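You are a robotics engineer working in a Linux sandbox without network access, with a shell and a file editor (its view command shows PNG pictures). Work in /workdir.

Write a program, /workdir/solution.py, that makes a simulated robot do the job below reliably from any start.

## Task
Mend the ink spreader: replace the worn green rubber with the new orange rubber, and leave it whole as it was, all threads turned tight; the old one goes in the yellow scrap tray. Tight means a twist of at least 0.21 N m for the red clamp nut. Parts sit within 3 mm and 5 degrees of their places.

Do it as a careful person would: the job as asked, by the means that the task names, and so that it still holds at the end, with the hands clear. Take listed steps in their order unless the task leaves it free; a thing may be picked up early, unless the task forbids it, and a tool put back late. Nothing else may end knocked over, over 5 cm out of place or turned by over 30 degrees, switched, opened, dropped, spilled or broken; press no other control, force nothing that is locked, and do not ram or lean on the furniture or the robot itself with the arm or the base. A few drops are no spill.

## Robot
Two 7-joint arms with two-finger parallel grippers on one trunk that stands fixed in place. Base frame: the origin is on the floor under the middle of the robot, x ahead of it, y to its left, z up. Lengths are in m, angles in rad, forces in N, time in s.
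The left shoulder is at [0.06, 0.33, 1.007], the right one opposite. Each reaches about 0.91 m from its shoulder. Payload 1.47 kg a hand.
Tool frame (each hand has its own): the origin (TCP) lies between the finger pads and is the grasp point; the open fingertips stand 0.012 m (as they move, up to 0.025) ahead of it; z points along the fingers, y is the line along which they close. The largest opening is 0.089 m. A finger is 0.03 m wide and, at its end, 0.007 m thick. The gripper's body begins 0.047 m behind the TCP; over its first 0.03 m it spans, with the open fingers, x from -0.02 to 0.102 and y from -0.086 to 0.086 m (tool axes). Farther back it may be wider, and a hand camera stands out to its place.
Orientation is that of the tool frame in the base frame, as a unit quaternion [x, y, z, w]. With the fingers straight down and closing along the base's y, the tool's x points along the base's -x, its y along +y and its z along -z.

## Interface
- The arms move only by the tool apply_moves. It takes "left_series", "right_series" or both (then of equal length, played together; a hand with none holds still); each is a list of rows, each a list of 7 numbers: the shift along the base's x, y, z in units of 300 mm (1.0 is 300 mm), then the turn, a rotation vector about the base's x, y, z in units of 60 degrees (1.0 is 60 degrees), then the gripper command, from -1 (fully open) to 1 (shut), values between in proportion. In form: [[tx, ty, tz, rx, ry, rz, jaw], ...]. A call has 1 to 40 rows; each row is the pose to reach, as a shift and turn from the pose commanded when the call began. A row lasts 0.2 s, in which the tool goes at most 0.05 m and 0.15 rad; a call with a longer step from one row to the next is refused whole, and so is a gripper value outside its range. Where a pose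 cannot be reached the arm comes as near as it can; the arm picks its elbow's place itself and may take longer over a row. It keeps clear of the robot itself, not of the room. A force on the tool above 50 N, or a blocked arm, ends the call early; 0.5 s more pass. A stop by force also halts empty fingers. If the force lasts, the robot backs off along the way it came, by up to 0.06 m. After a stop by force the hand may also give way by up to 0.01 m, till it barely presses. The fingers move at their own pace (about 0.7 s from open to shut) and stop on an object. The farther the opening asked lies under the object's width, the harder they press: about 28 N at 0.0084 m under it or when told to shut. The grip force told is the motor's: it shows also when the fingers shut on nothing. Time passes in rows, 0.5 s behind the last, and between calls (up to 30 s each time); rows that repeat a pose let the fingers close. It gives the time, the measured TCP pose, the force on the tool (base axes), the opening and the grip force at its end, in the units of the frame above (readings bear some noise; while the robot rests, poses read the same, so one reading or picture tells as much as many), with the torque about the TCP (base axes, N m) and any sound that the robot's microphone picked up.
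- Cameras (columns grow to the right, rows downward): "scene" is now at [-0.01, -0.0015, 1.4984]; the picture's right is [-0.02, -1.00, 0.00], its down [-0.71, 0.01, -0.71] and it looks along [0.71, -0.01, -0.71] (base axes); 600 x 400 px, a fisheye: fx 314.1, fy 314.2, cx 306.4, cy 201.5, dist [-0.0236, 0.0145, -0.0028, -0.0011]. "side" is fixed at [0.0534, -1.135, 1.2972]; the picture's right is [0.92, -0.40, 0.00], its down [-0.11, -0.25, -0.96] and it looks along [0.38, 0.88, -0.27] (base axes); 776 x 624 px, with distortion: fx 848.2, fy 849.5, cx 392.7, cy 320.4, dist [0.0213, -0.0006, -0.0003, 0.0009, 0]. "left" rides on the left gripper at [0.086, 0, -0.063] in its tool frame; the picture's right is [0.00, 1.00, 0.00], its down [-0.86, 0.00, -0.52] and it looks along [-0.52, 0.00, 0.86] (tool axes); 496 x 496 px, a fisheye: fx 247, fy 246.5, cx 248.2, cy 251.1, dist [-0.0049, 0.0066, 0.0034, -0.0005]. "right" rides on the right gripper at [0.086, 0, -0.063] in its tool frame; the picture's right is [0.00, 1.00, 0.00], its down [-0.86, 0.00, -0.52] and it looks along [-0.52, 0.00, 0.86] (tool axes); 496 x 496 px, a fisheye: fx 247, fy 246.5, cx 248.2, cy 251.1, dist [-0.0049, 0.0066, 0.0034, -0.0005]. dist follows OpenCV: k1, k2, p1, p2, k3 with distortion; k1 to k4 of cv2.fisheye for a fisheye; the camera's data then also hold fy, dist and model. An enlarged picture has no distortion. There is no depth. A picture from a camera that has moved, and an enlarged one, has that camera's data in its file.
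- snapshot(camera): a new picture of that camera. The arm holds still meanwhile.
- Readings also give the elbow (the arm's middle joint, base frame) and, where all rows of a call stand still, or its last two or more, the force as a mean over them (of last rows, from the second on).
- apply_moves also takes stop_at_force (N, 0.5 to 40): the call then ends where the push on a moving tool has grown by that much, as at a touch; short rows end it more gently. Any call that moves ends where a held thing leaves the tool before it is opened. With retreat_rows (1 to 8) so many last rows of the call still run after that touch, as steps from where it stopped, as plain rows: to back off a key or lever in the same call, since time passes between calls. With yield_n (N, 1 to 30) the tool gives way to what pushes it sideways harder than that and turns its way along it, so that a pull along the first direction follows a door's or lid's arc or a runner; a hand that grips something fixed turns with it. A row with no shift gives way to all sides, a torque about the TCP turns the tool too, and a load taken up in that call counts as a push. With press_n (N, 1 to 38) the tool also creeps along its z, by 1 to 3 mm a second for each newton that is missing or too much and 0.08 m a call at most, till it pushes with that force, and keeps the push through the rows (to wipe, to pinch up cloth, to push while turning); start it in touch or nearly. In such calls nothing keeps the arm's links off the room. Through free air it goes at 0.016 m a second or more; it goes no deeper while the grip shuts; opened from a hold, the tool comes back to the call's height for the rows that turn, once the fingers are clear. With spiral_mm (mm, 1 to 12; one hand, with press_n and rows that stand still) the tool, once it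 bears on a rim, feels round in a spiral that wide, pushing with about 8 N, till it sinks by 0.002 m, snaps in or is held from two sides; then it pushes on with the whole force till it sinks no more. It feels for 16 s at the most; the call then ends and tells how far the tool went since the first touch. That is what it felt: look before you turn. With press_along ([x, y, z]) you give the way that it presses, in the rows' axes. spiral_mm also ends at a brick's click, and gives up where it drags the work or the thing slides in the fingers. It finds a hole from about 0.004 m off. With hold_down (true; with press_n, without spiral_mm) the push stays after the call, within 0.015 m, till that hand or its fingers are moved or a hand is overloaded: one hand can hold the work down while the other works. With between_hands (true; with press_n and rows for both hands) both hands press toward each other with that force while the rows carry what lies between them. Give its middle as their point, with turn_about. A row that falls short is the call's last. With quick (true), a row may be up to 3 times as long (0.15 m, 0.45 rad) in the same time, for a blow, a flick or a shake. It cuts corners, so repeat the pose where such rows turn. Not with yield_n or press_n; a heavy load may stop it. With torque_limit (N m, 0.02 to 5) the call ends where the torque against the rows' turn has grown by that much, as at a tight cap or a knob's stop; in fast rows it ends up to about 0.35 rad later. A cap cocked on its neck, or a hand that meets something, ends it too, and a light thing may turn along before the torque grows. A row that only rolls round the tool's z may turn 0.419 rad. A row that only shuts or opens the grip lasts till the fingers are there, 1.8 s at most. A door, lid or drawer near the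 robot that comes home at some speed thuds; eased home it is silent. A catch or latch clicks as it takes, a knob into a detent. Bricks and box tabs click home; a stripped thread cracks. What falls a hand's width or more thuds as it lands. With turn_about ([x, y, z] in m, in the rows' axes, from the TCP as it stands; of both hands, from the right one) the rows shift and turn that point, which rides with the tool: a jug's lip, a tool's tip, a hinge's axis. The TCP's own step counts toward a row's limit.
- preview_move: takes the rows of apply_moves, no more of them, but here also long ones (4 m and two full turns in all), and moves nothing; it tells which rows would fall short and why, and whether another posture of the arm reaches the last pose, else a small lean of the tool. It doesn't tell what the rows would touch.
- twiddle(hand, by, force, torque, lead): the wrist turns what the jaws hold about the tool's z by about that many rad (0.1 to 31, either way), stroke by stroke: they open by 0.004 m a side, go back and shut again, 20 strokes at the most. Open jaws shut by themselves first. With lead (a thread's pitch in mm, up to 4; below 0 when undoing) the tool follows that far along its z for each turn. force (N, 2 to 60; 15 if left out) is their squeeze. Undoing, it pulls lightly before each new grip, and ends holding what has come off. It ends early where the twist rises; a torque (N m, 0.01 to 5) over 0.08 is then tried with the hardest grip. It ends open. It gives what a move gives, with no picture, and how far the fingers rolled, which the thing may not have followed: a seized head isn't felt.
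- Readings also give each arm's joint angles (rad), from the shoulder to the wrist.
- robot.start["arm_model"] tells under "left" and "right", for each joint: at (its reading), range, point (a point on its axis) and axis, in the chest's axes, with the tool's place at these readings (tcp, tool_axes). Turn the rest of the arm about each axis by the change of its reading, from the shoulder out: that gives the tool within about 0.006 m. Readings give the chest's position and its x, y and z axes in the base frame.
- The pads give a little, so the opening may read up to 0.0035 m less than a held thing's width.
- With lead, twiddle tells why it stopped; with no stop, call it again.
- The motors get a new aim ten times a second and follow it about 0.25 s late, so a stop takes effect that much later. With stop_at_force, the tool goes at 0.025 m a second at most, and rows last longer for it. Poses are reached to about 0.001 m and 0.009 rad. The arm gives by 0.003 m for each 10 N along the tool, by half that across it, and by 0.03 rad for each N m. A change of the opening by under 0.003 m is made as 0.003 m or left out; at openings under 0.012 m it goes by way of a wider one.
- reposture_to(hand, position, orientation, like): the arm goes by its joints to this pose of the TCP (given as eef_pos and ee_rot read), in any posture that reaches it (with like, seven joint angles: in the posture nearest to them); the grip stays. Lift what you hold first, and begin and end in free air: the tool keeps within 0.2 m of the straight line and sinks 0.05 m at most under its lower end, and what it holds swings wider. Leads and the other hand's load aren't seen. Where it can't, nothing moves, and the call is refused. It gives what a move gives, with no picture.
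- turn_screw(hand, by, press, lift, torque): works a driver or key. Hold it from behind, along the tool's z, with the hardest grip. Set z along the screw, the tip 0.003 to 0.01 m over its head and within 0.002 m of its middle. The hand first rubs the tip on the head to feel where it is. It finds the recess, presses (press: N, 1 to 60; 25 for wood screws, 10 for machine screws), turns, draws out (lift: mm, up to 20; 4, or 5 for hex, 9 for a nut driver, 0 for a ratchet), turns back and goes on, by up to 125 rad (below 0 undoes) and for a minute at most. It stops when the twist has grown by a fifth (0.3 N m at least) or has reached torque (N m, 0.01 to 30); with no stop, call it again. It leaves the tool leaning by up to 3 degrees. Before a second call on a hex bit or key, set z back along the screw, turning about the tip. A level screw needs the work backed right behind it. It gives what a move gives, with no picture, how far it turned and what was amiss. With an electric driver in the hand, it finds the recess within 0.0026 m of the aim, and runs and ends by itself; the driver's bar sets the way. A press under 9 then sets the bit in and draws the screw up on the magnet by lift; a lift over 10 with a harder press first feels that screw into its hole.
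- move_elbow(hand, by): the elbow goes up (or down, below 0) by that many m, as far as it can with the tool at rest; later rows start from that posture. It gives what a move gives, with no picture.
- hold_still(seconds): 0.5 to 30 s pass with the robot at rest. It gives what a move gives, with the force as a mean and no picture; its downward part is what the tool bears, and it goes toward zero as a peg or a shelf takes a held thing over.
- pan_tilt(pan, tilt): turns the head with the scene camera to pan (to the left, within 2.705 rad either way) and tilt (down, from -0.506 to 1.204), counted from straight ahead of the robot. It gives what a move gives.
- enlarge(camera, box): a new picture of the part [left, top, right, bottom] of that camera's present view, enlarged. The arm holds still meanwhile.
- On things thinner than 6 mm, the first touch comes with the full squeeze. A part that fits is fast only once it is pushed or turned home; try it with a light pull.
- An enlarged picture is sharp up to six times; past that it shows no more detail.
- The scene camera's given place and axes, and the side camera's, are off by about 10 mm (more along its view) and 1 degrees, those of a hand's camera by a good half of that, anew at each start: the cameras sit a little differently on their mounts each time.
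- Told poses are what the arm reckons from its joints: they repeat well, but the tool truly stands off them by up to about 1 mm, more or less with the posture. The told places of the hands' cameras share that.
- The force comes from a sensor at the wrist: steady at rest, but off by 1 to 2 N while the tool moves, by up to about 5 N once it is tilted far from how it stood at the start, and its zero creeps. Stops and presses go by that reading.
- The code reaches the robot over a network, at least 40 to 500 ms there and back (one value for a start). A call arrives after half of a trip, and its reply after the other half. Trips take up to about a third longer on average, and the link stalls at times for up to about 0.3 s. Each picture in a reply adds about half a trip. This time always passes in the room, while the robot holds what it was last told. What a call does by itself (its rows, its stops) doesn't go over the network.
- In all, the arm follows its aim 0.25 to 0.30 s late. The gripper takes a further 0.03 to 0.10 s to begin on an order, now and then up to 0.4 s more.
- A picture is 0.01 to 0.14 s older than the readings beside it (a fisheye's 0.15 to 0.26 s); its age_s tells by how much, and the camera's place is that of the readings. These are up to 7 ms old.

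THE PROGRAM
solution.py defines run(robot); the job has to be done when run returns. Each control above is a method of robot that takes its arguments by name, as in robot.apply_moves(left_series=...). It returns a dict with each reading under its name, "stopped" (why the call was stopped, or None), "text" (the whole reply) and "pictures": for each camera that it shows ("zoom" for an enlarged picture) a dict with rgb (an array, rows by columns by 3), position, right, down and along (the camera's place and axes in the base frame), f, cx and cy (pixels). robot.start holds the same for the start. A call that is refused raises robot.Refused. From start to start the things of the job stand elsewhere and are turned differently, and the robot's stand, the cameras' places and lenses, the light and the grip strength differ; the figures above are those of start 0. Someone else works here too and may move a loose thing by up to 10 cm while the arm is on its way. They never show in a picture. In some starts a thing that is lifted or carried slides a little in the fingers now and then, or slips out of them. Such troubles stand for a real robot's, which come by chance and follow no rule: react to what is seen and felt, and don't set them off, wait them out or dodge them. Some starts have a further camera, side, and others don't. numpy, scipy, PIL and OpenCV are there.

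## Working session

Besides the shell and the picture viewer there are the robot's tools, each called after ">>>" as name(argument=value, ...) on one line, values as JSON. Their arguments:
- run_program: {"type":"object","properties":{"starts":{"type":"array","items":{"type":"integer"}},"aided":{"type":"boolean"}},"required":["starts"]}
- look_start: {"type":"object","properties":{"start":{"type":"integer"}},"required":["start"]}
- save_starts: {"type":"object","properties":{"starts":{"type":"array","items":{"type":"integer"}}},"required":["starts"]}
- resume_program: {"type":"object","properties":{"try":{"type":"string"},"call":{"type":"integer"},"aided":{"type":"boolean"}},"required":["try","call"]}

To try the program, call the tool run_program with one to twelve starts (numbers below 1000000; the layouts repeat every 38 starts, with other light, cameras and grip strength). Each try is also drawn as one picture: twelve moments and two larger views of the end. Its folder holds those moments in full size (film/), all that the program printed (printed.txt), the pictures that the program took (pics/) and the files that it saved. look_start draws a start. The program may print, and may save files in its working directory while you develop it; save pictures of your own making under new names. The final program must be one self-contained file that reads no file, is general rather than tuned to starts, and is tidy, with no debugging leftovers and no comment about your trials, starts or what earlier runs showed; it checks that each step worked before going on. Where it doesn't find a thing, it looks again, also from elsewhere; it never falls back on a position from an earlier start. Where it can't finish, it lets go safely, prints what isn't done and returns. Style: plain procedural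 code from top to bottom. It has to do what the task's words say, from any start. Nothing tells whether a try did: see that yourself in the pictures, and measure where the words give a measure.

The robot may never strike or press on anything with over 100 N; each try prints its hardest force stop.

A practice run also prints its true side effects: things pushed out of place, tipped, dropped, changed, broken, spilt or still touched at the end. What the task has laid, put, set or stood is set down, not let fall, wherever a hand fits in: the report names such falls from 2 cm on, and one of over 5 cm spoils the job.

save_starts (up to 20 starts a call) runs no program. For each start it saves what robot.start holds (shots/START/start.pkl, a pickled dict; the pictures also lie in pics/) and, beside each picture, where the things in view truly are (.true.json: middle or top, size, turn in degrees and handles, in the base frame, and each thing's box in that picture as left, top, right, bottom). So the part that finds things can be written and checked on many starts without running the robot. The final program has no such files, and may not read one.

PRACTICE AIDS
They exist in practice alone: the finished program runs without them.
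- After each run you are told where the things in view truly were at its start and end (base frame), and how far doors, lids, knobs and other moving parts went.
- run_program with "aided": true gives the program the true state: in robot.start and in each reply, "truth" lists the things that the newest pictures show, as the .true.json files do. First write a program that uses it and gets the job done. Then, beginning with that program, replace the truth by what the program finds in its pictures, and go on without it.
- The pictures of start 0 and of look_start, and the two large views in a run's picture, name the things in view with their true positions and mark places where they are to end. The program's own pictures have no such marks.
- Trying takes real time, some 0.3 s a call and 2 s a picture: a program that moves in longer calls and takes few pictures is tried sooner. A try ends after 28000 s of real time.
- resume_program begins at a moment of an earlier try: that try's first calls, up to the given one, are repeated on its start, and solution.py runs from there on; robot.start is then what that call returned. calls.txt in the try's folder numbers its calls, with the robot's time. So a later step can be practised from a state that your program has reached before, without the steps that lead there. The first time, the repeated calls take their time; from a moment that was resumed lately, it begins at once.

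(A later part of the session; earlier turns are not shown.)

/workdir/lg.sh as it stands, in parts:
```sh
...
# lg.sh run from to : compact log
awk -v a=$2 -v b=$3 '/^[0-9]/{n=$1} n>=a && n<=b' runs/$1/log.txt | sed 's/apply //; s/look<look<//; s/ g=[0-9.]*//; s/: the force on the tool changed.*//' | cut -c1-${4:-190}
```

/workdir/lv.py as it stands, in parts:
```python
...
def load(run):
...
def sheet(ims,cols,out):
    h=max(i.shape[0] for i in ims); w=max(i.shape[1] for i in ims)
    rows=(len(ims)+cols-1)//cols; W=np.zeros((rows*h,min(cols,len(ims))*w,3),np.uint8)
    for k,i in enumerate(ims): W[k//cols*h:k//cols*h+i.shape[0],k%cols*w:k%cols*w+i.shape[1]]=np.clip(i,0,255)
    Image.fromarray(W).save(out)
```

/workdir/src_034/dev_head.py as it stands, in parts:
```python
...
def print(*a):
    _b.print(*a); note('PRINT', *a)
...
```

```bash
cd /workdir && grep -n "FUZZ drop\|PRINT" runs/035_start831/log.txt | head -20; grep -n -A70 "FUZZ drop" runs/035_start831/log.txt | sed 's/ q=\[.*\]//; s/ g=[0-9.]*//' | cut -c1-230 | head -90; ls runs/035_start831 runs/035_start825
```

```text
267:## FUZZ drop the worn rubber 0.0607
269:## PRINT Trouble: the worn rubber slipped from the fingers.
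366:## PRINT Trouble: the fingers did not get round the worn rubber.
445:## PRINT Trouble: the fingers did not get round the worn rubber.
524:## PRINT Trouble: the fingers did not get round the worn rubber.
603:## PRINT Trouble: the fingers did not get round the worn rubber.
632:## PRINT Not done: put the worn rubber in the scrap tray; put the new rubber on; put the clamp bar on; put the left nut on; put the right nut on; tighten the nuts; slide the spreader back; see that the spreader is whole.
267:## FUZZ drop the worn rubber 0.0607
268-210 apply arrive<carry_strip<move_strip r t=363.9 p=[0.478, 0.0119, 0.9201] yaw=-93.2 pit=3.0 F=[-0.9, -0.1, 0.8] T=[-0.04, 0.12, 0.03] w=0.0106
269-## PRINT Trouble: the worn rubber slipped from the fingers.
270-211 apply set_jaws<release<let_go r t=364.8 p=[0.4784, 0.0118, 0.92] yaw=-93.1 pit=2.9 F=[0.6, 0.3, -0.2] T=[-0.04, 0.09, -0.01] w=0.0271
271-212 apply release<let_go r t=365.9 p=[0.4787, 0.0116, 0.9398] yaw=-93.2 pit=3.2 F=[0.2, 0.0, 0.1] T=[0.0, 0.04, -0.01] w=0.0271
272-213 apply travel<stand_by r t=366.8 p=[0.4785, 0.0113, 0.9443] yaw=-93.2 pit=3.2 F=[0.1, 0.3, -0.2] T=[-0.04, 0.02, 0.0] w=0.0271
273-214 apply arrive<travel<stand_by r t=369.7 p=[0.4404, -0.3701, 1.0291] yaw=180.0 pit=-0.1 F=[0.0, 0.1, 0.1] T=[-0.01, 0.01, 0.0] w=0.0271
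274-215 apply arrive<travel<locate_tray r t=372.1 p=[0.5585, -0.2377, 1.0393] yaw=-87.6 pit=-0.1 F=[-0.1, 0.1, -0.1] T=[-0.02, -0.01, -0.01] w=0.0653
275-216 snaps look<look<look pic37
276-      truth: old [0.478, 0.083, 0.882] -93/77
277-## tray [ 0.556  -0.198   0.0436] 0.8097
278-217 apply arrive<travel<locate_strip r t=375.5 p=[0.489, 0.0394, 0.971] yaw=-94.0 pit=-0.2 F=[0.2, 0.3, 0.0] T=[-0.04, 0.02, -0.01] w=0.0653
279-218 snaps look<look<look pic38
280-## band 18 False False
281-219 apply arrive<travel<sweep r t=390.2 p=[0.5088, 0.0958, 0.9439] yaw=-94.0 pit=-0.1 F=[0.1, 0.0, 0.1] T=[0.0, 0.02, -0.01] w=0.0
282-220 apply sweep<locate_strip<grip_strip r t=393.9 p=[0.5088, 0.0961, 0.9007] yaw=-94.0 pit=-0.2 F=[0.1, 0.1, 0.0] T=[-0.01, 0.01, -0.01] w=0.0
283-221 apply sweep<locate_strip<grip_strip r t=398.8 p=[0.4471, 0.1002, 0.9006] yaw=-94.0 pit=-0.1 F=[0.2, -0.1, -0.2] T=[0.01, 0.03, -0.01] w=0.0
284-222 apply sweep<locate_strip<grip_strip r t=399.7 p=[0.4469, 0.0998, 0.9441] yaw=-94.0 pit=-0.1 F=[0.0, 0.0, -0.6] T=[0.0, 0.01, -0.01] w=0.0
285-223 apply arrive<travel<locate_strip r t=401.2 p=[0.4894, 0.039, 0.971] yaw=-94.0 pit=-0.2 F=[0.1, 0.1, 0.0] T=[-0.01, 0.01, -0.01] w=0.0653
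286-224 snaps look<look<look pic39
287-      truth: old [0.443, 0.085, 0.854] -93/180
288-## see the worn rubber 0.6739 [ 0.4399  0.0891  3.0615  0.867  -0.0105  0.0001] [0.4722 0.4028 0.8889 0.5    0.5    0.5   ]
289-## see the worn rubber 0.8354 [0.4335 0.0843 3.1003 0.8591 0.0009 0.0001] [0.6806 0.8472 1.     0.9722 1.     1.    ]
290-225 apply arrive<travel<locate_strip r t=412.0 p=[0.4627, 0.082, 0.9677] yaw=176.7 pit=-0.1 F=[0.2, 0.1, -0.2] T=[0.0, 0.03, -0.02] w=0.0653
291-226 apply arrive<travel<locate_strip r t=414.3 p=[0.4358, 0.124, 0.964] yaw=87.6 pit=-0.2 F=[0.0, 0.0, 0.0] T=[0.0, 0.0, -0.02] w=0.0653
292-227 snaps look<look<look pic40
293-## see the worn rubber 0.8381 [0.4339 0.0854 3.0992 0.8589 0.0017 0.    ] [0.8194 0.9167 1.     1.     1.     0.9583]
294-228 apply arrive<travel<take_hold r t=416.9 p=[0.4469, 0.1528, 0.9035] yaw=87.6 pit=-0.2 F=[0.1, -0.2, -0.2] T=[0.03, 0.03, 0.0] w=0.0624
295-229 hold_ rest<take_hold<grip_strip r t=418.1 p=[0.4469, 0.1527, 0.9035] yaw=87.6 pit=-0.2 F=[-0.1, -0.2, -0.1] T=[0.03, 0.0, -0.01] w=0.0624
296-230 apply take_hold<grip_strip<take_strip r t=420.4 p=[0.4461, 0.1523, 0.8785] yaw=87.6 pit=-0.1 F=[0.0, 0.0, 1.2] T=[-0.03, -0.03, -0.02] w=0.0624 !! stopped in row 7 (right hand): the force on the tool changed by as much as 
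297-231 apply take_hold<grip_strip<take_strip r t=421.9 p=[0.4469, 0.1522, 0.8782] yaw=87.4 pit=-0.1 F=[-0.6, -0.1, 0.9] T=[0.07, -0.07, 0.0] w=0.062 !! stopped in row 1 (right hand): the force on the tool changed by as much as wa
298-## blocked the worn rubber -0.0680
299-232 apply set_jaws<release<grip_strip r t=423.0 p=[0.4457, 0.153, 0.878] yaw=87.4 pit=-0.1 F=[0.1, 0.2, 0.1] T=[-0.02, 0.01, -0.02] w=0.0785
300-233 apply release<grip_strip<take_strip r t=424.2 p=[0.4462, 0.1526, 0.9402] yaw=87.4 pit=-0.1 F=[0.2, 0.0, 0.2] T=[0.0, 0.03, -0.01] w=0.0785
301-234 apply travel<locate_strip<grip_strip r t=425.1 p=[0.4473, 0.1527, 0.9442] yaw=87.4 pit=-0.1 F=[-0.2, -0.1, 0.2] T=[0.01, -0.03, -0.01] w=0.0785
302-235 apply arrive<travel<locate_strip r t=426.5 p=[0.4363, 0.125, 0.963] yaw=87.4 pit=-0.1 F=[-0.4, 0.1, -0.1] T=[-0.02, -0.07, -0.01] w=0.0653
303-236 snaps look<look<look pic41
304-## see the worn rubber 0.8380 [0.434  0.0853 3.0989 0.8589 0.0025 0.    ] [0.8056 0.8472 1.     1.     1.     1.    ]
305-237 apply arrive<travel<take_hold r t=429.1 p=[0.4448, 0.1198, 0.9036] yaw=87.4 pit=-0.1 F=[0.0, 0.0, -0.1] T=[0.01, 0.0, -0.01] w=0.0624
306-238 hold_ rest<take_hold<grip_strip r t=430.3 p=[0.4448, 0.1198, 0.9037] yaw=87.4 pit=-0.1 F=[0.2, -0.2, -0.2] T=[0.04, 0.04, -0.01] w=0.0624
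307-239 apply take_hold<grip_strip<take_strip r t=432.6 p=[0.4454, 0.1199, 0.8785] yaw=87.4 pit=-0.2 F=[0.1, 0.0, 1.3] T=[0.0, -0.02, 0.0] w=0.0624 !! stopped in row 7 (right hand): the force on the tool changed by as much as was 
308-240 apply take_hold<grip_strip<take_strip r t=433.8 p=[0.4454, 0.12, 0.8785] yaw=87.4 pit=-0.2 F=[-0.5, 0.0, 1.5] T=[-0.01, -0.07, -0.01] w=0.0624 !! stopped in row 1 (right hand): the force on the tool changed by as much as w
309-## blocked the worn rubber -0.0350
310-241 apply set_jaws<release<grip_strip r t=434.9 p=[0.4453, 0.1197, 0.8781] yaw=87.4 pit=-0.2 F=[-0.2, -0.2, -0.1] T=[0.04, -0.03, -0.01] w=0.0785
311-242 apply release<grip_strip<take_strip r t=436.2 p=[0.4452, 0.1198, 0.9404] yaw=87.4 pit=-0.2 F=[0.1, -0.3, -0.1] T=[0.04, 0.01, -0.01] w=0.0785
312-243 apply travel<locate_strip<grip_strip r t=437.1 p=[0.4451, 0.1196, 0.9444] yaw=87.4 pit=-0.2 F=[0.0, 0.0, -0.3] T=[0.0, -0.01, -0.01] w=0.0785
313-244 apply arrive<travel<locate_strip r t=438.4 p=[0.4364, 0.1248, 0.9633] yaw=87.4 pit=-0.2 F=[0.0, -0.1, 0.0] T=[0.0, -0.01, -0.02] w=0.0653
314-245 snaps look<look<look pic42
315-## see the worn rubber 0.8402 [0.434  0.0853 3.0991 0.8589 0.0006 0.    ] [0.8472 0.8333 1.     1.     1.     0.9167]
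316-246 apply arrive<travel<take_hold r t=441.0 p=[0.4476, 0.181, 0.9031] yaw=87.4 pit=-0.2 F=[0.2, -0.2, 0.2] T=[0.03, 0.03, -0.01] w=0.0624
317-247 hold_ rest<take_hold<grip_strip r t=442.2 p=[0.4476, 0.1807, 0.9031] yaw=87.4 pit=-0.2 F=[0.2, 0.1, -0.1] T=[-0.02, 0.03, -0.01] w=0.0624
318-248 apply take_hold<grip_strip<take_strip r t=443.8 p=[0.4484, 0.181, 0.8963] yaw=87.6 pit=-0.3 F=[0.0, 0.0, -0.3] T=[0.0, 0.01, -0.01] w=0.0624 !! stopped in row 4 (right hand): the force on the tool changed by as much as was
319-249 apply take_hold<grip_strip<take_strip r t=445.0 p=[0.4477, 0.1812, 0.8953] yaw=87.6 pit=-0.2 F=[0.2, -0.1, -0.1] T=[0.01, 0.03, -0.02] w=0.0624 !! stopped in row 3 (right hand): the force on the tool changed by as much as 
320-## blocked the worn rubber -0.0960
321-250 apply set_jaws<release<grip_strip r t=446.1 p=[0.4478, 0.1805, 0.8955] yaw=87.6 pit=-0.1 F=[-0.3, -0.2, -0.3] T=[-0.01, -0.01, -0.01] w=0.0785
322-251 apply release<grip_strip<take_strip r t=447.8 p=[0.4479, 0.1806, 0.9391] yaw=87.6 pit=-0.1 F=[0.3, 0.2, -0.1] T=[-0.03, 0.05, 0.0] w=0.0785
323-252 apply travel<locate_strip<grip_strip r t=449.5 p=[0.4477, 0.1806, 0.9456] yaw=87.6 pit=-0.2 F=[0.1, -0.1, 0.2] T=[0.01, 0.01, -0.01] w=0.0785
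324-253 apply arrive<travel<locate_strip r t=451.0 p=[0.4363, 0.1252, 0.9637] yaw=87.6 pit=-0.2 F=[0.0, 0.0, 0.0] T=[0.0, 0.0, 0.0] w=0.0653
325-254 snaps look<look<look pic43
326-      truth: holder [0.528, 0.094, 0.868] -95/0; bar [0.55, 0.092, 0.876] -95/0
327-## see the worn rubber 0.8372 [0.4341 0.0854 3.0992 0.8589 0.0018 0.    ] [0.8333 0.9028 1.     1.     1.     0.875 ]
328-255 apply arrive<travel<take_hold r t=454.4 p=[0.4391, -0.0108, 0.9044] yaw=87.6 pit=-0.2 F=[0.2, 0.0, 0.1] T=[0.0, 0.04, 0.0] w=0.0624
329-256 hold_ rest<take_hold<grip_strip r t=455.6 p=[0.4392, -0.0108, 0.9045] yaw=87.6 pit=-0.2 F=[0.2, -0.2, 0.2] T=[0.02, 0.04, 0.0] w=0.0624
330-257 apply take_hold<grip_strip<take_strip r t=458.0 p=[0.4399, -0.0108, 0.8786] yaw=87.6 pit=-0.2 F=[0.2, -0.4, 1.5] T=[0.05, 0.0, 0.0] w=0.0624 !! stopped in row 7 (right hand): the force on the tool changed by as much as was
331-258 apply take_hold<grip_strip<take_strip r t=459.2 p=[0.4402, -0.0108, 0.8785] yaw=87.5 pit=-0.3 F=[0.2, 0.0, 1.4] T=[-0.03, 0.01, -0.01] w=0.0624 !! stopped in row 1 (right hand): the force on the tool changed by as much as 
332-## blocked the worn rubber 0.0960
333-259 apply set_jaws<release<grip_strip r t=460.3 p=[0.4394, -0.0112, 0.8778] yaw=87.5 pit=-0.3 F=[0.2, 0.3, 0.4] T=[-0.04, 0.02, -0.01] w=0.0785
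334-260 apply release<grip_strip<take_strip r t=461.4 p=[0.4394, -0.0116, 0.9391] yaw=87.6 pit=-0.2 F=[-0.2, 0.1, -0.3] T=[-0.01, -0.03, -0.01] w=0.0785
335-261 apply travel<locate_strip<grip_strip r t=462.3 p=[0.4398, -0.0113, 0.9446] yaw=87.6 pit=-0.2 F=[0.1, -0.1, 0.0] T=[0.0, 0.01, -0.01] w=0.0785
336-262 apply arrive<travel<locate_strip r t=464.4 p=[0.436, 0.1257, 0.9629] yaw=87.6 pit=-0.2 F=[-0.2, 0.2, 0.1] T=[-0.04, -0.03, 0.0] w=0.0653
337-263 snaps look<look<look pic44
runs/035_start825:
calls.txt
film
film.png
log.txt
pics
printed.txt
solution.py
state00.pkl
state01.pkl
state02.pkl
state03.pkl
state04.pkl
state05.pkl
state06.pkl
state07.pkl
state08.pkl
state09.pkl
views.pkl

runs/035_start831:
calls.txt
film
film.png
log.txt
pics
printed.txt
solution.py
state00.pkl
state01.pkl
state02.pkl
state03.pkl
state04.pkl
state05.pkl
state06.pkl
state07.pkl
state08.pkl
state09.pkl
views.pkl
```

```bash
cd /workdir && sed -n 337,460p runs/035_start831/log.txt | sed 's/ q=\[.*\]//; s/ g=[0-9.]*//' | cut -c1-200 | grep -v "release\|rest<"; cat runs/035_start831/printed.txt | tail -30
```

```text
263 snaps look<look<look pic44
## see the worn rubber 0.8375 [0.4341 0.0852 3.0988 0.8589 0.0034 0.    ] [0.8056 0.875  1.     0.9722 0.9583 0.875 ]
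264 apply arrive<travel<sweep r t=468.4 p=[0.4628, 0.111, 0.9538] yaw=176.8 pit=0.0 F=[-0.1, -0.1, -0.1] T=[0.03, -0.01, 0.01] w=0.0
265 apply arrive<travel<sweep r t=471.9 p=[0.4885, 0.0979, 0.9444] yaw=-94.2 pit=-0.2 F=[0.2, 0.0, -0.4] T=[0.01, 0.03, -0.01] w=0.0
266 apply sweep<make_room<grip_strip r t=476.6 p=[0.4883, 0.0976, 0.8866] yaw=-94.3 pit=-0.2 F=[0.0, -0.2, -0.2] T=[0.02, 0.0, 0.0] w=0.0
267 apply sweep<make_room<grip_strip r t=479.4 p=[0.5167, 0.0954, 0.8864] yaw=-94.3 pit=-0.2 F=[-1.1, -0.4, 0.8] T=[0.01, 0.06, -0.01] w=0.0
268 apply sweep<make_room<grip_strip r t=480.5 p=[0.5164, 0.0952, 0.9448] yaw=-94.3 pit=-0.1 F=[0.1, 0.1, -0.2] T=[-0.03, 0.0, -0.02] w=0.0
269 apply arrive<travel<locate_holder r t=482.0 p=[0.4858, 0.0574, 0.9744] yaw=-94.3 pit=-0.1 F=[-0.1, 0.3, 0.0] T=[-0.04, -0.01, -0.01] w=0.0653
270 snaps look<look<look pic45
      truth: holder [0.55, 0.093, 0.868] -94/0; bar [0.572, 0.091, 0.876] -94/0
## holder [ 0.4538  0.09   -0.0349] 0.4330 [ 0.4537  0.093  -0.0365] [0.8472 0.8611 0.5556 0.7778 0.4167 0.4583]
271 apply arrive<travel<survey r t=486.9 p=[0.5406, -0.1803, 1.0993] yaw=-8.7 pit=0.3 F=[-0.2, 0.1, 0.5] T=[-0.03, -0.04, 0.0] w=0.0888
272 snaps look<look<look pic46
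## holder [ 0.4508  0.075  -0.0349] 0.4804 [ 0.4496  0.0776 -0.0441] [0.8889 0.9306 0.6667 1.     0.2917 0.5   ]
273 apply arrive<travel<survey r t=491.7 p=[0.6, -0.1, 1.0687] yaw=-28.8 pit=0.0 F=[0.1, 0.3, 0.1] T=[-0.05, 0.01, 0.0] w=0.0888
274 snaps look<look<look pic47
## holder [ 0.5108  0.0915 -0.0349] 0.3937 [ 0.5116  0.0927 -0.0601] [0.4722 0.9583 0.1667 0.6944 0.5417 0.625 ]
275 apply arrive<travel<survey r t=497.4 p=[0.46, -0.2803, 1.1493] yaw=-8.7 pit=-0.3 F=[0.1, 0.0, -0.3] T=[0.0, 0.02, 0.0] w=0.0888
276 snaps look<look<look pic48
## holder [ 0.4478  0.075  -0.0349] 0.4879 [ 0.4465  0.0756 -0.0475] [0.7083 0.8472 0.6667 0.9444 0.25   0.5   ]
277 apply arrive<travel<survey r t=503.0 p=[0.6206, -0.2598, 1.0693] yaw=-68.8 pit=0.0 F=[0.1, -0.2, -0.2] T=[0.02, 0.01, -0.01] w=0.0888
278 snaps look<look<look pic49
## holder [ 0.4373 -0.0525 -1.3265] 0.1050 [ 0.487  -0.0157 -0.9057] [   nan    nan    nan 0.3611    nan    nan]
279 apply arrive<travel<survey r t=508.9 p=[0.5202, -0.0201, 1.1294] yaw=-34.4 pit=-0.1 F=[0.5, 0.1, -0.2] T=[-0.01, 0.08, 0.0] w=0.0888
280 snaps look<look<look pic50
## holder [ 0.4523  0.081  -0.0349] 0.4751 [ 0.4507  0.0822 -0.0444] [0.875  0.75   0.9444 1.     0.375  0.4167]
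281 apply arrive<travel<survey r t=515.0 p=[0.5605, -0.2001, 1.0998] yaw=-177.8 pit=-0.2 F=[0.5, 0.0, -0.3] T=[0.0, 0.08, 0.0] w=0.0888
282 snaps look<look<look pic51
## holder [ 0.4553  0.0765 -0.0349] 0.4843 [ 0.4541  0.0784 -0.0334] [0.6111 0.7083 0.5556 0.7778 0.1667 0.3333]
## PRINT Trouble: the fingers did not get round the worn rubber.
283 apply arrive<travel<stand_by r t=520.5 p=[0.4398, -0.3696, 1.0293] yaw=-179.9 pit=0.2 F=[0.3, 0.4, 0.2] T=[-0.06, 0.04, -0.01] w=0.0888
284 apply arrive<travel<locate_tray r t=522.8 p=[0.5576, -0.2379, 1.0399] yaw=-87.2 pit=-0.0 F=[0.0, 0.1, -0.2] T=[-0.01, -0.01, -0.01] w=0.0647
285 snaps look<look<look pic52
## tray [ 0.556  -0.198   0.0436] 0.8118
286 apply arrive<travel<locate_strip r t=525.6 p=[0.4966, -0.0563, 1.0014] yaw=180.0 pit=-0.1 F=[0.1, -0.3, 0.1] T=[0.03, 0.02, -0.01] w=0.0647
287 apply arrive<travel<locate_strip r t=527.9 p=[0.4355, 0.1256, 0.9633] yaw=87.7 pit=0.2 F=[0.1, 0.4, -0.3] T=[-0.06, 0.01, 0.0] w=0.0647
288 snaps look<look<look pic53
## see the worn rubber 0.8318 [0.4341 0.0852 3.0998 0.8589 0.0004 0.    ] [0.8194 0.8194 1.     1.     1.     0.9583]
289 apply arrive<travel<take_hold r t=530.4 p=[0.4458, 0.1533, 0.9038] yaw=87.7 pit=0.2 F=[0.2, 0.2, -0.3] T=[-0.04, 0.03, 0.0] w=0.062
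291 apply take_hold<grip_strip<take_strip r t=534.0 p=[0.4456, 0.1528, 0.8774] yaw=87.8 pit=0.3 F=[0.1, -0.4, 0.6] T=[0.0, 0.09, 0.01] w=0.062 !! stopped in row 7 (right hand): the force on the tool c
292 apply take_hold<grip_strip<take_strip r t=535.5 p=[0.4457, 0.1529, 0.8774] yaw=87.7 pit=0.2 F=[-0.2, -0.2, 0.6] T=[0.02, 0.06, 0.01] w=0.062 !! stopped in row 1 (right hand): the force on the tool
## blocked the worn rubber -0.0680
295 apply travel<locate_strip<grip_strip r t=538.6 p=[0.4452, 0.1528, 0.9446] yaw=87.7 pit=0.1 F=[0.4, -0.2, -0.4] T=[0.03, 0.06, -0.01] w=0.0779
296 apply arrive<travel<locate_strip r t=539.9 p=[0.435, 0.1254, 0.9639] yaw=87.7 pit=0.1 F=[0.2, -0.1, -0.3] T=[0.01, 0.04, -0.01] w=0.0653
297 snaps look<look<look pic54
## see the worn rubber 0.8293 [ 0.4339  0.0854  3.0988  0.859  -0.0001  0.    ] [0.8472 0.9722 1.     1.     1.     0.9583]
298 apply arrive<travel<take_hold r t=542.3 p=[0.4444, 0.1198, 0.9036] yaw=87.7 pit=0.2 F=[0.2, 0.1, -0.3] T=[-0.02, 0.04, -0.01] w=0.062
300 apply take_hold<grip_strip<take_strip r t=545.9 p=[0.4448, 0.1203, 0.8774] yaw=87.7 pit=0.1 F=[0.0, 0.0, 0.6] T=[-0.01, 0.08, 0.01] w=0.062 !! stopped in row 7 (right hand): the force on the tool 
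301 apply take_hold<grip_strip<take_strip r t=547.1 p=[0.4449, 0.1203, 0.8774] yaw=87.7 pit=0.1 F=[0.0, -0.2, 0.7] T=[0.02, 0.09, 0.0] w=0.062 !! stopped in row 1 (right hand): the force on the tool c
## blocked the worn rubber -0.0350
304 apply travel<locate_strip<grip_strip r t=550.3 p=[0.4446, 0.1198, 0.9446] yaw=87.7 pit=0.1 F=[0.5, 0.2, -0.4] T=[-0.03, 0.08, 0.0] w=0.0779
305 apply arrive<travel<locate_strip r t=551.6 p=[0.4356, 0.1254, 0.9637] yaw=87.7 pit=0.1 F=[0.4, 0.0, 0.0] T=[-0.01, 0.05, -0.01] w=0.0653
306 snaps look<look<look pic55
## see the worn rubber 0.8307 [ 0.4339  0.0854  3.099   0.859  -0.0002  0.    ] [0.8472 0.9306 1.     1.     1.     0.9583]
307 apply arrive<travel<take_hold r t=554.0 p=[0.4471, 0.1812, 0.904] yaw=87.7 pit=0.1 F=[0.5, -0.2, -0.3] T=[0.03, 0.07, -0.01] w=0.062
309 apply take_hold<grip_strip<take_strip r t=557.5 p=[0.4466, 0.1806, 0.8774] yaw=87.7 pit=0.1 F=[0.0, -0.1, 0.4] T=[-0.05, 0.06, 0.01] w=0.0624 !! stopped in row 7 (right hand): the force on the too
310 apply take_hold<grip_strip<take_strip r t=558.8 p=[0.4468, 0.1809, 0.8774] yaw=87.9 pit=0.1 F=[-0.1, -0.3, 0.5] T=[-0.01, 0.08, 0.02] w=0.0624 !! stopped in row 1 (right hand): the force on the to
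## blocked the worn rubber -0.0960
313 apply travel<locate_strip<grip_strip r t=561.9 p=[0.447, 0.1808, 0.9445] yaw=87.7 pit=0.2 F=[0.1, -0.1, -0.1] T=[0.0, 0.02, 0.0] w=0.0785
314 apply arrive<travel<locate_strip r t=563.4 p=[0.4351, 0.1252, 0.9638] yaw=87.7 pit=0.2 F=[0.4, 0.1, -0.1] T=[-0.01, 0.06, -0.01] w=0.0653
315 snaps look<look<look pic56
## see the worn rubber 0.8291 [0.4337 0.0854 3.0989 0.8591 0.0001 0.    ] [0.8611 0.8194 1.     1.     1.     1.    ]
316 apply arrive<travel<take_hold r t=566.2 p=[0.4382, -0.0105, 0.9038] yaw=87.7 pit=0.2 F=[0.4, 0.3, 0.0] T=[-0.05, 0.07, 0.0] w=0.0624
318 apply take_hold<grip_strip<take_strip r t=569.8 p=[0.4391, -0.0106, 0.8774] yaw=87.9 pit=0.1 F=[0.6, 0.0, 0.3] T=[0.01, 0.09, 0.0] w=0.0624 !! stopped in row 7 (right hand): the force on the tool 
319 apply take_hold<grip_strip<take_strip r t=570.9 p=[0.4391, -0.0106, 0.8774] yaw=87.9 pit=0.2 F=[0.4, 0.0, 0.1] T=[0.02, 0.08, -0.01] w=0.0624 !! stopped in row 1 (right hand): the force on the too
## blocked the worn rubber 0.0960
322 apply travel<locate_strip<grip_strip r t=574.1 p=[0.4379, -0.0109, 0.9454] yaw=87.9 pit=0.1 F=[0.3, 0.1, -0.2] T=[-0.02, 0.05, -0.01] w=0.0785
323 apply arrive<travel<locate_strip r t=576.0 p=[0.4346, 0.1254, 0.9638] yaw=87.9 pit=0.2 F=[0.5, -0.1, -0.2] T=[0.02, 0.07, 0.0] w=0.0653
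324 snaps look<look<look pic57
## see the worn rubber 0.8332 [ 0.4338  0.0855  3.0987  0.8591 -0.0001  0.    ] [0.875  0.8194 1.     1.     1.     0.9583]
325 apply arrive<travel<sweep r t=580.1 p=[0.462, 0.1118, 0.9545] yaw=177.0 pit=0.4 F=[0.0, 0.4, 0.1] T=[-0.08, 0.01, 0.0] w=0.0
326 apply arrive<travel<sweep r t=583.6 p=[0.4886, 0.0977, 0.9448] yaw=-93.9 pit=0.1 F=[0.3, 0.1, -0.2] T=[-0.02, 0.05, 0.0] w=0.0
327 apply sweep<make_room<grip_strip r t=588.3 p=[0.4881, 0.0979, 0.8869] yaw=-93.9 pit=0.0 F=[0.3, -0.1, -0.2] T=[0.01, 0.04, 0.0] w=0.0
328 apply sweep<make_room<grip_strip r t=591.0 p=[0.5167, 0.0954, 0.8874] yaw=-94.0 pit=0.1 F=[0.4, -0.2, 0.1] T=[0.02, 0.05, -0.01] w=0.0
329 apply sweep<make_room<grip_strip r t=592.2 p=[0.5154, 0.0961, 0.9447] yaw=-93.9 pit=0.1 F=[0.1, -0.2, -0.4] T=[0.01, 0.01, 0.0] w=0.0
330 apply arrive<travel<locate_holder r t=593.7 p=[0.4853, 0.0582, 0.9749] yaw=-94.0 pit=0.1 F=[0.2, 0.2, -0.2] T=[-0.04, 0.04, -0.01] w=0.0653
331 snaps look<look<look pic58
## holder [ 0.4538  0.09   -0.0349] 0.4319 [ 0.4537  0.0895 -0.0455] [0.7361 0.8194 0.4167 0.8889 0.375  0.4583]
332 apply arrive<travel<survey r t=598.9 p=[0.5395, -0.1798, 1.1] yaw=-8.5 pit=0.3 F=[0.5, 0.3, 0.1] T=[-0.05, 0.07, 0.0] w=0.0888
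333 snaps look<look<look pic59
## holder [ 0.4508  0.075  -0.0349] 0.4811 [ 0.4495  0.0778 -0.0441] [0.8611 0.9028 0.6667 1.     0.2917 0.5833]
334 apply arrive<travel<survey r t=604.1 p=[0.5992, -0.0999, 1.0699] yaw=-28.5 pit=0.0 F=[0.3, -0.1, -0.1] T=[0.01, 0.05, 0.0] w=0.0888
335 snaps look<look<look pic60
## holder [ 0.5108  0.093  -0.0698] 0.3961 [ 0.5114  0.0928 -0.0597] [0.4722 0.9028 0.1667 0.8611 0.5417 0.5   ]
336 apply arrive<travel<survey r t=609.8 p=[0.4597, -0.2799, 1.1499] yaw=-8.6 pit=0.1 F=[0.3, 0.2, 0.0] T=[-0.03, 0.05, 0.0] w=0.0888
337 snaps look<look<look pic61
## holder [ 0.4478  0.075  -0.0349] 0.4847 [ 0.4464  0.0757 -0.0469] [0.7222 0.75   0.4444 0.8056 0.3333 0.625 ]
338 apply arrive<travel<survey r t=615.4 p=[0.6199, -0.2603, 1.0695] yaw=-68.7 pit=0.1 F=[0.5, 0.3, -0.1] T=[-0.05, 0.06, 0.0] w=0.0888
339 snaps look<look<look pic62
## holder [ 0.4313 -0.0525 -1.3614] 0.1202 [ 0.4313 -0.0525 -1.3614] [nan nan nan nan nan nan]
340 apply arrive<travel<survey r t=621.2 p=[0.5196, -0.0197, 1.1304] yaw=-34.3 pit=0.2 F=[0.6, 0.2, -0.3] T=[-0.04, 0.09, 0.0] w=0.0888
341 snaps look<look<look pic63
## holder [ 0.4508  0.081  -0.0349] 0.4739 [ 0.4507  0.0824 -0.0431] [0.8611 0.8472 0.8889 1.     0.4583 0.25  ]
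342 apply arrive<travel<survey r t=627.5 p=[0.5595, -0.1994, 1.1] yaw=-177.4 pit=-0.1 F=[0.4, 0.0, -0.2] T=[0.0, 0.06, 0.0] w=0.0888
343 snaps look<look<look pic64
## holder [ 0.4553  0.0765 -0.0349] 0.4831 [ 0.4534  0.078  -0.0315] [0.5278 0.6806 0.75   0.9444 0.0833 0.375 ]
## PRINT Trouble: the fingers did not get round the worn rubber.
344 apply arrive<travel<stand_by r t=632.9 p=[0.44, -0.3701, 1.0298] yaw=179.8 pit=0.3 F=[0.3, 0.2, -0.1] T=[-0.03, 0.04, 0.01] w=0.0888
345 apply arrive<travel<locate_tray r t=635.2 p=[0.5583, -0.2383, 1.0403] yaw=-87.4 pit=0.2 F=[0.6, 0.1, 0.1] T=[-0.03, 0.08, 0.01] w=0.0647
346 snaps look<look<look pic65
## tray [ 0.556  -0.196   0.0436] 0.8082
347 apply arrive<travel<locate_strip r t=638.0 p=[0.4969, -0.0568, 1.0022] yaw=179.7 pit=0.3 F=[0.3, 0.3, 0.3] T=[-0.06, 0.04, 0.01] w=0.0647
348 apply arrive<travel<locate_strip r t=640.3 p=[0.4354, 0.1251, 0.9636] yaw=87.4 pit=0.3 F=[0.1, 0.1, -0.2] T=[-0.03, 0.02, -0.01] w=0.0647
349 snaps look<look<look pic66
## see the worn rubber 0.8370 [0.434  0.0857 3.0987 0.8591 0.0019 0.    ] [0.8472 0.9167 1.     0.9444 1.     0.875 ]
350 apply arrive<travel<take_hold r t=642.7 p=[0.4463, 0.1534, 0.9046] yaw=87.4 pit=0.3 F=[0.3, 0.0, -0.2] T=[0.0, 0.04, 0.0] w=0.062
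352 apply take_hold<grip_strip<take_strip r t=646.2 p=[0.4467, 0.1528, 0.8778] yaw=87.6 pit=0.2 F=[0.1, -0.1, 0.9] T=[-0.01, 0.09, 0.0] w=0.062 !! stopped in row 7 (right hand): the force on the tool 
353 apply take_hold<grip_strip<take_strip r t=647.4 p=[0.4467, 0.1528, 0.8779] yaw=87.6 pit=0.2 F=[-0.1, 0.1, 0.9] T=[-0.06, 0.08, 0.02] w=0.062 !! stopped in row 1 (right hand): the force on the tool
## blocked the worn rubber -0.0680
Trouble: the worn rubber slipped from the fingers.
Trouble: the fingers did not get round the worn rubber.
Trouble: the fingers did not get round the worn rubber.
Trouble: the fingers did not get round the worn rubber.
Trouble: the fingers did not get round the worn rubber.
Not done: put the worn rubber in the scrap tray; put the new rubber on; put the clamp bar on; put the left nut on; put the right nut on; tighten the nuts; slide the spreader back; see that the spreader is whole.
```

View /workdir/runs/035_start831/film.png

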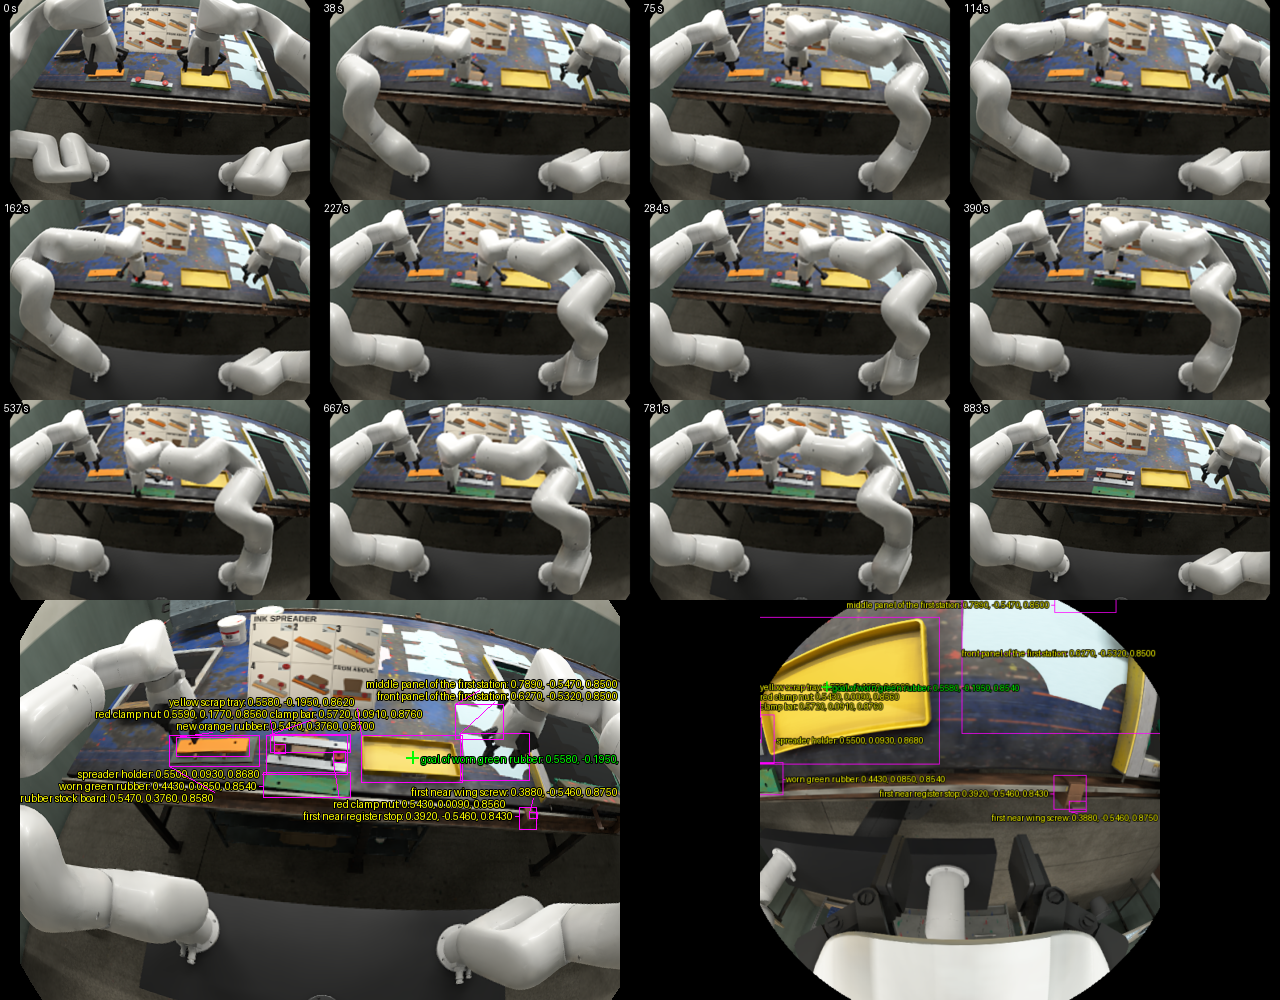

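```bash
cd /workdir && ls runs/035_start831/pics | sed -n 50,60p; grep -n "^288 \|^289 " runs/035_start831/calls.txt | head; cat lv.py | head -40
```

```text
073_left.png
093_left.json
093_left.png
095_left.json
095_left.png
097_left.json
097_left.png
151_right.json
151_right.png
154_right.json
154_right.png
288:288 528.1 s snapshot
289:289 530.4 s apply_moves
import pickle, glob, os, numpy as np, cv2
from PIL import Image, ImageDraw
def load(run):
    vs = pickle.load(open(f'runs/{run}/views.pkl','rb'))
    fs = sorted([f for f in glob.glob(f'runs/{run}/pics/*.png') if not os.path.basename(f).startswith('000_')], key=lambda f:int(os.path.basename(f).split('_')[0]))
    fs = fs[len(fs)-len(vs):] if len(fs) > len(vs) else fs
    assert len(fs)==len(vs), (len(fs), len(vs))
    for v,f in zip(vs,fs):
        v['file']=f; 
        if run.startswith('009') and v.get('dist') is not None: pass
        v['rgb']=np.asarray(Image.open(f).convert('RGB'),np.float32)
    return vs
def tp(v,name,off=0.0):
    t=[t for t in (v.get('truth') or []) if t['name']==name]
    if not t: return None
    t=t[0]; y=np.radians(t['yaw']+90)
    return np.array([t['centre'][0]+off*np.cos(y),t['centre'][1]+off*np.sin(y),y]), t['centre'][2]
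def sheet(ims,cols,out):
    h=max(i.shape[0] for i in ims); w=max(i.shape[1] for i in ims)
    rows=(len(ims)+cols-1)//cols; W=np.zeros((rows*h,min(cols,len(ims))*w,3),np.uint8)
    for k,i in enumerate(ims): W[k//cols*h:k//cols*h+i.shape[0],k%cols*w:k%cols*w+i.shape[1]]=np.clip(i,0,255)
    Image.fromarray(W).save(out)
```

View /workdir/runs/035_start831/pics/288_right.png

```text
The path /workdir/runs/035_start831/pics/288_right.png does not exist. Please provide a valid path.
```

```bash
cd /workdir && python3 -c "
import lv, numpy as np
from PIL import Image
vs=lv.load('035_start831')
print([ (i,v['call'],v['file']) for i,v in enumerate(vs) if i in (52,53,54)])
ims=[np.asarray(Image.open(vs[i]['file']).convert('RGB').resize((744,744),Image.LANCZOS),np.float32)*1.4 for i in (53,58)]
lv.sheet(ims,2,'viz/r831.png')
"
```

```text
[(52, 285, 'runs/035_start831/pics/330_right.png'), (53, 288, 'runs/035_start831/pics/333_right.png'), (54, 297, 'runs/035_start831/pics/343_right.png')]
```

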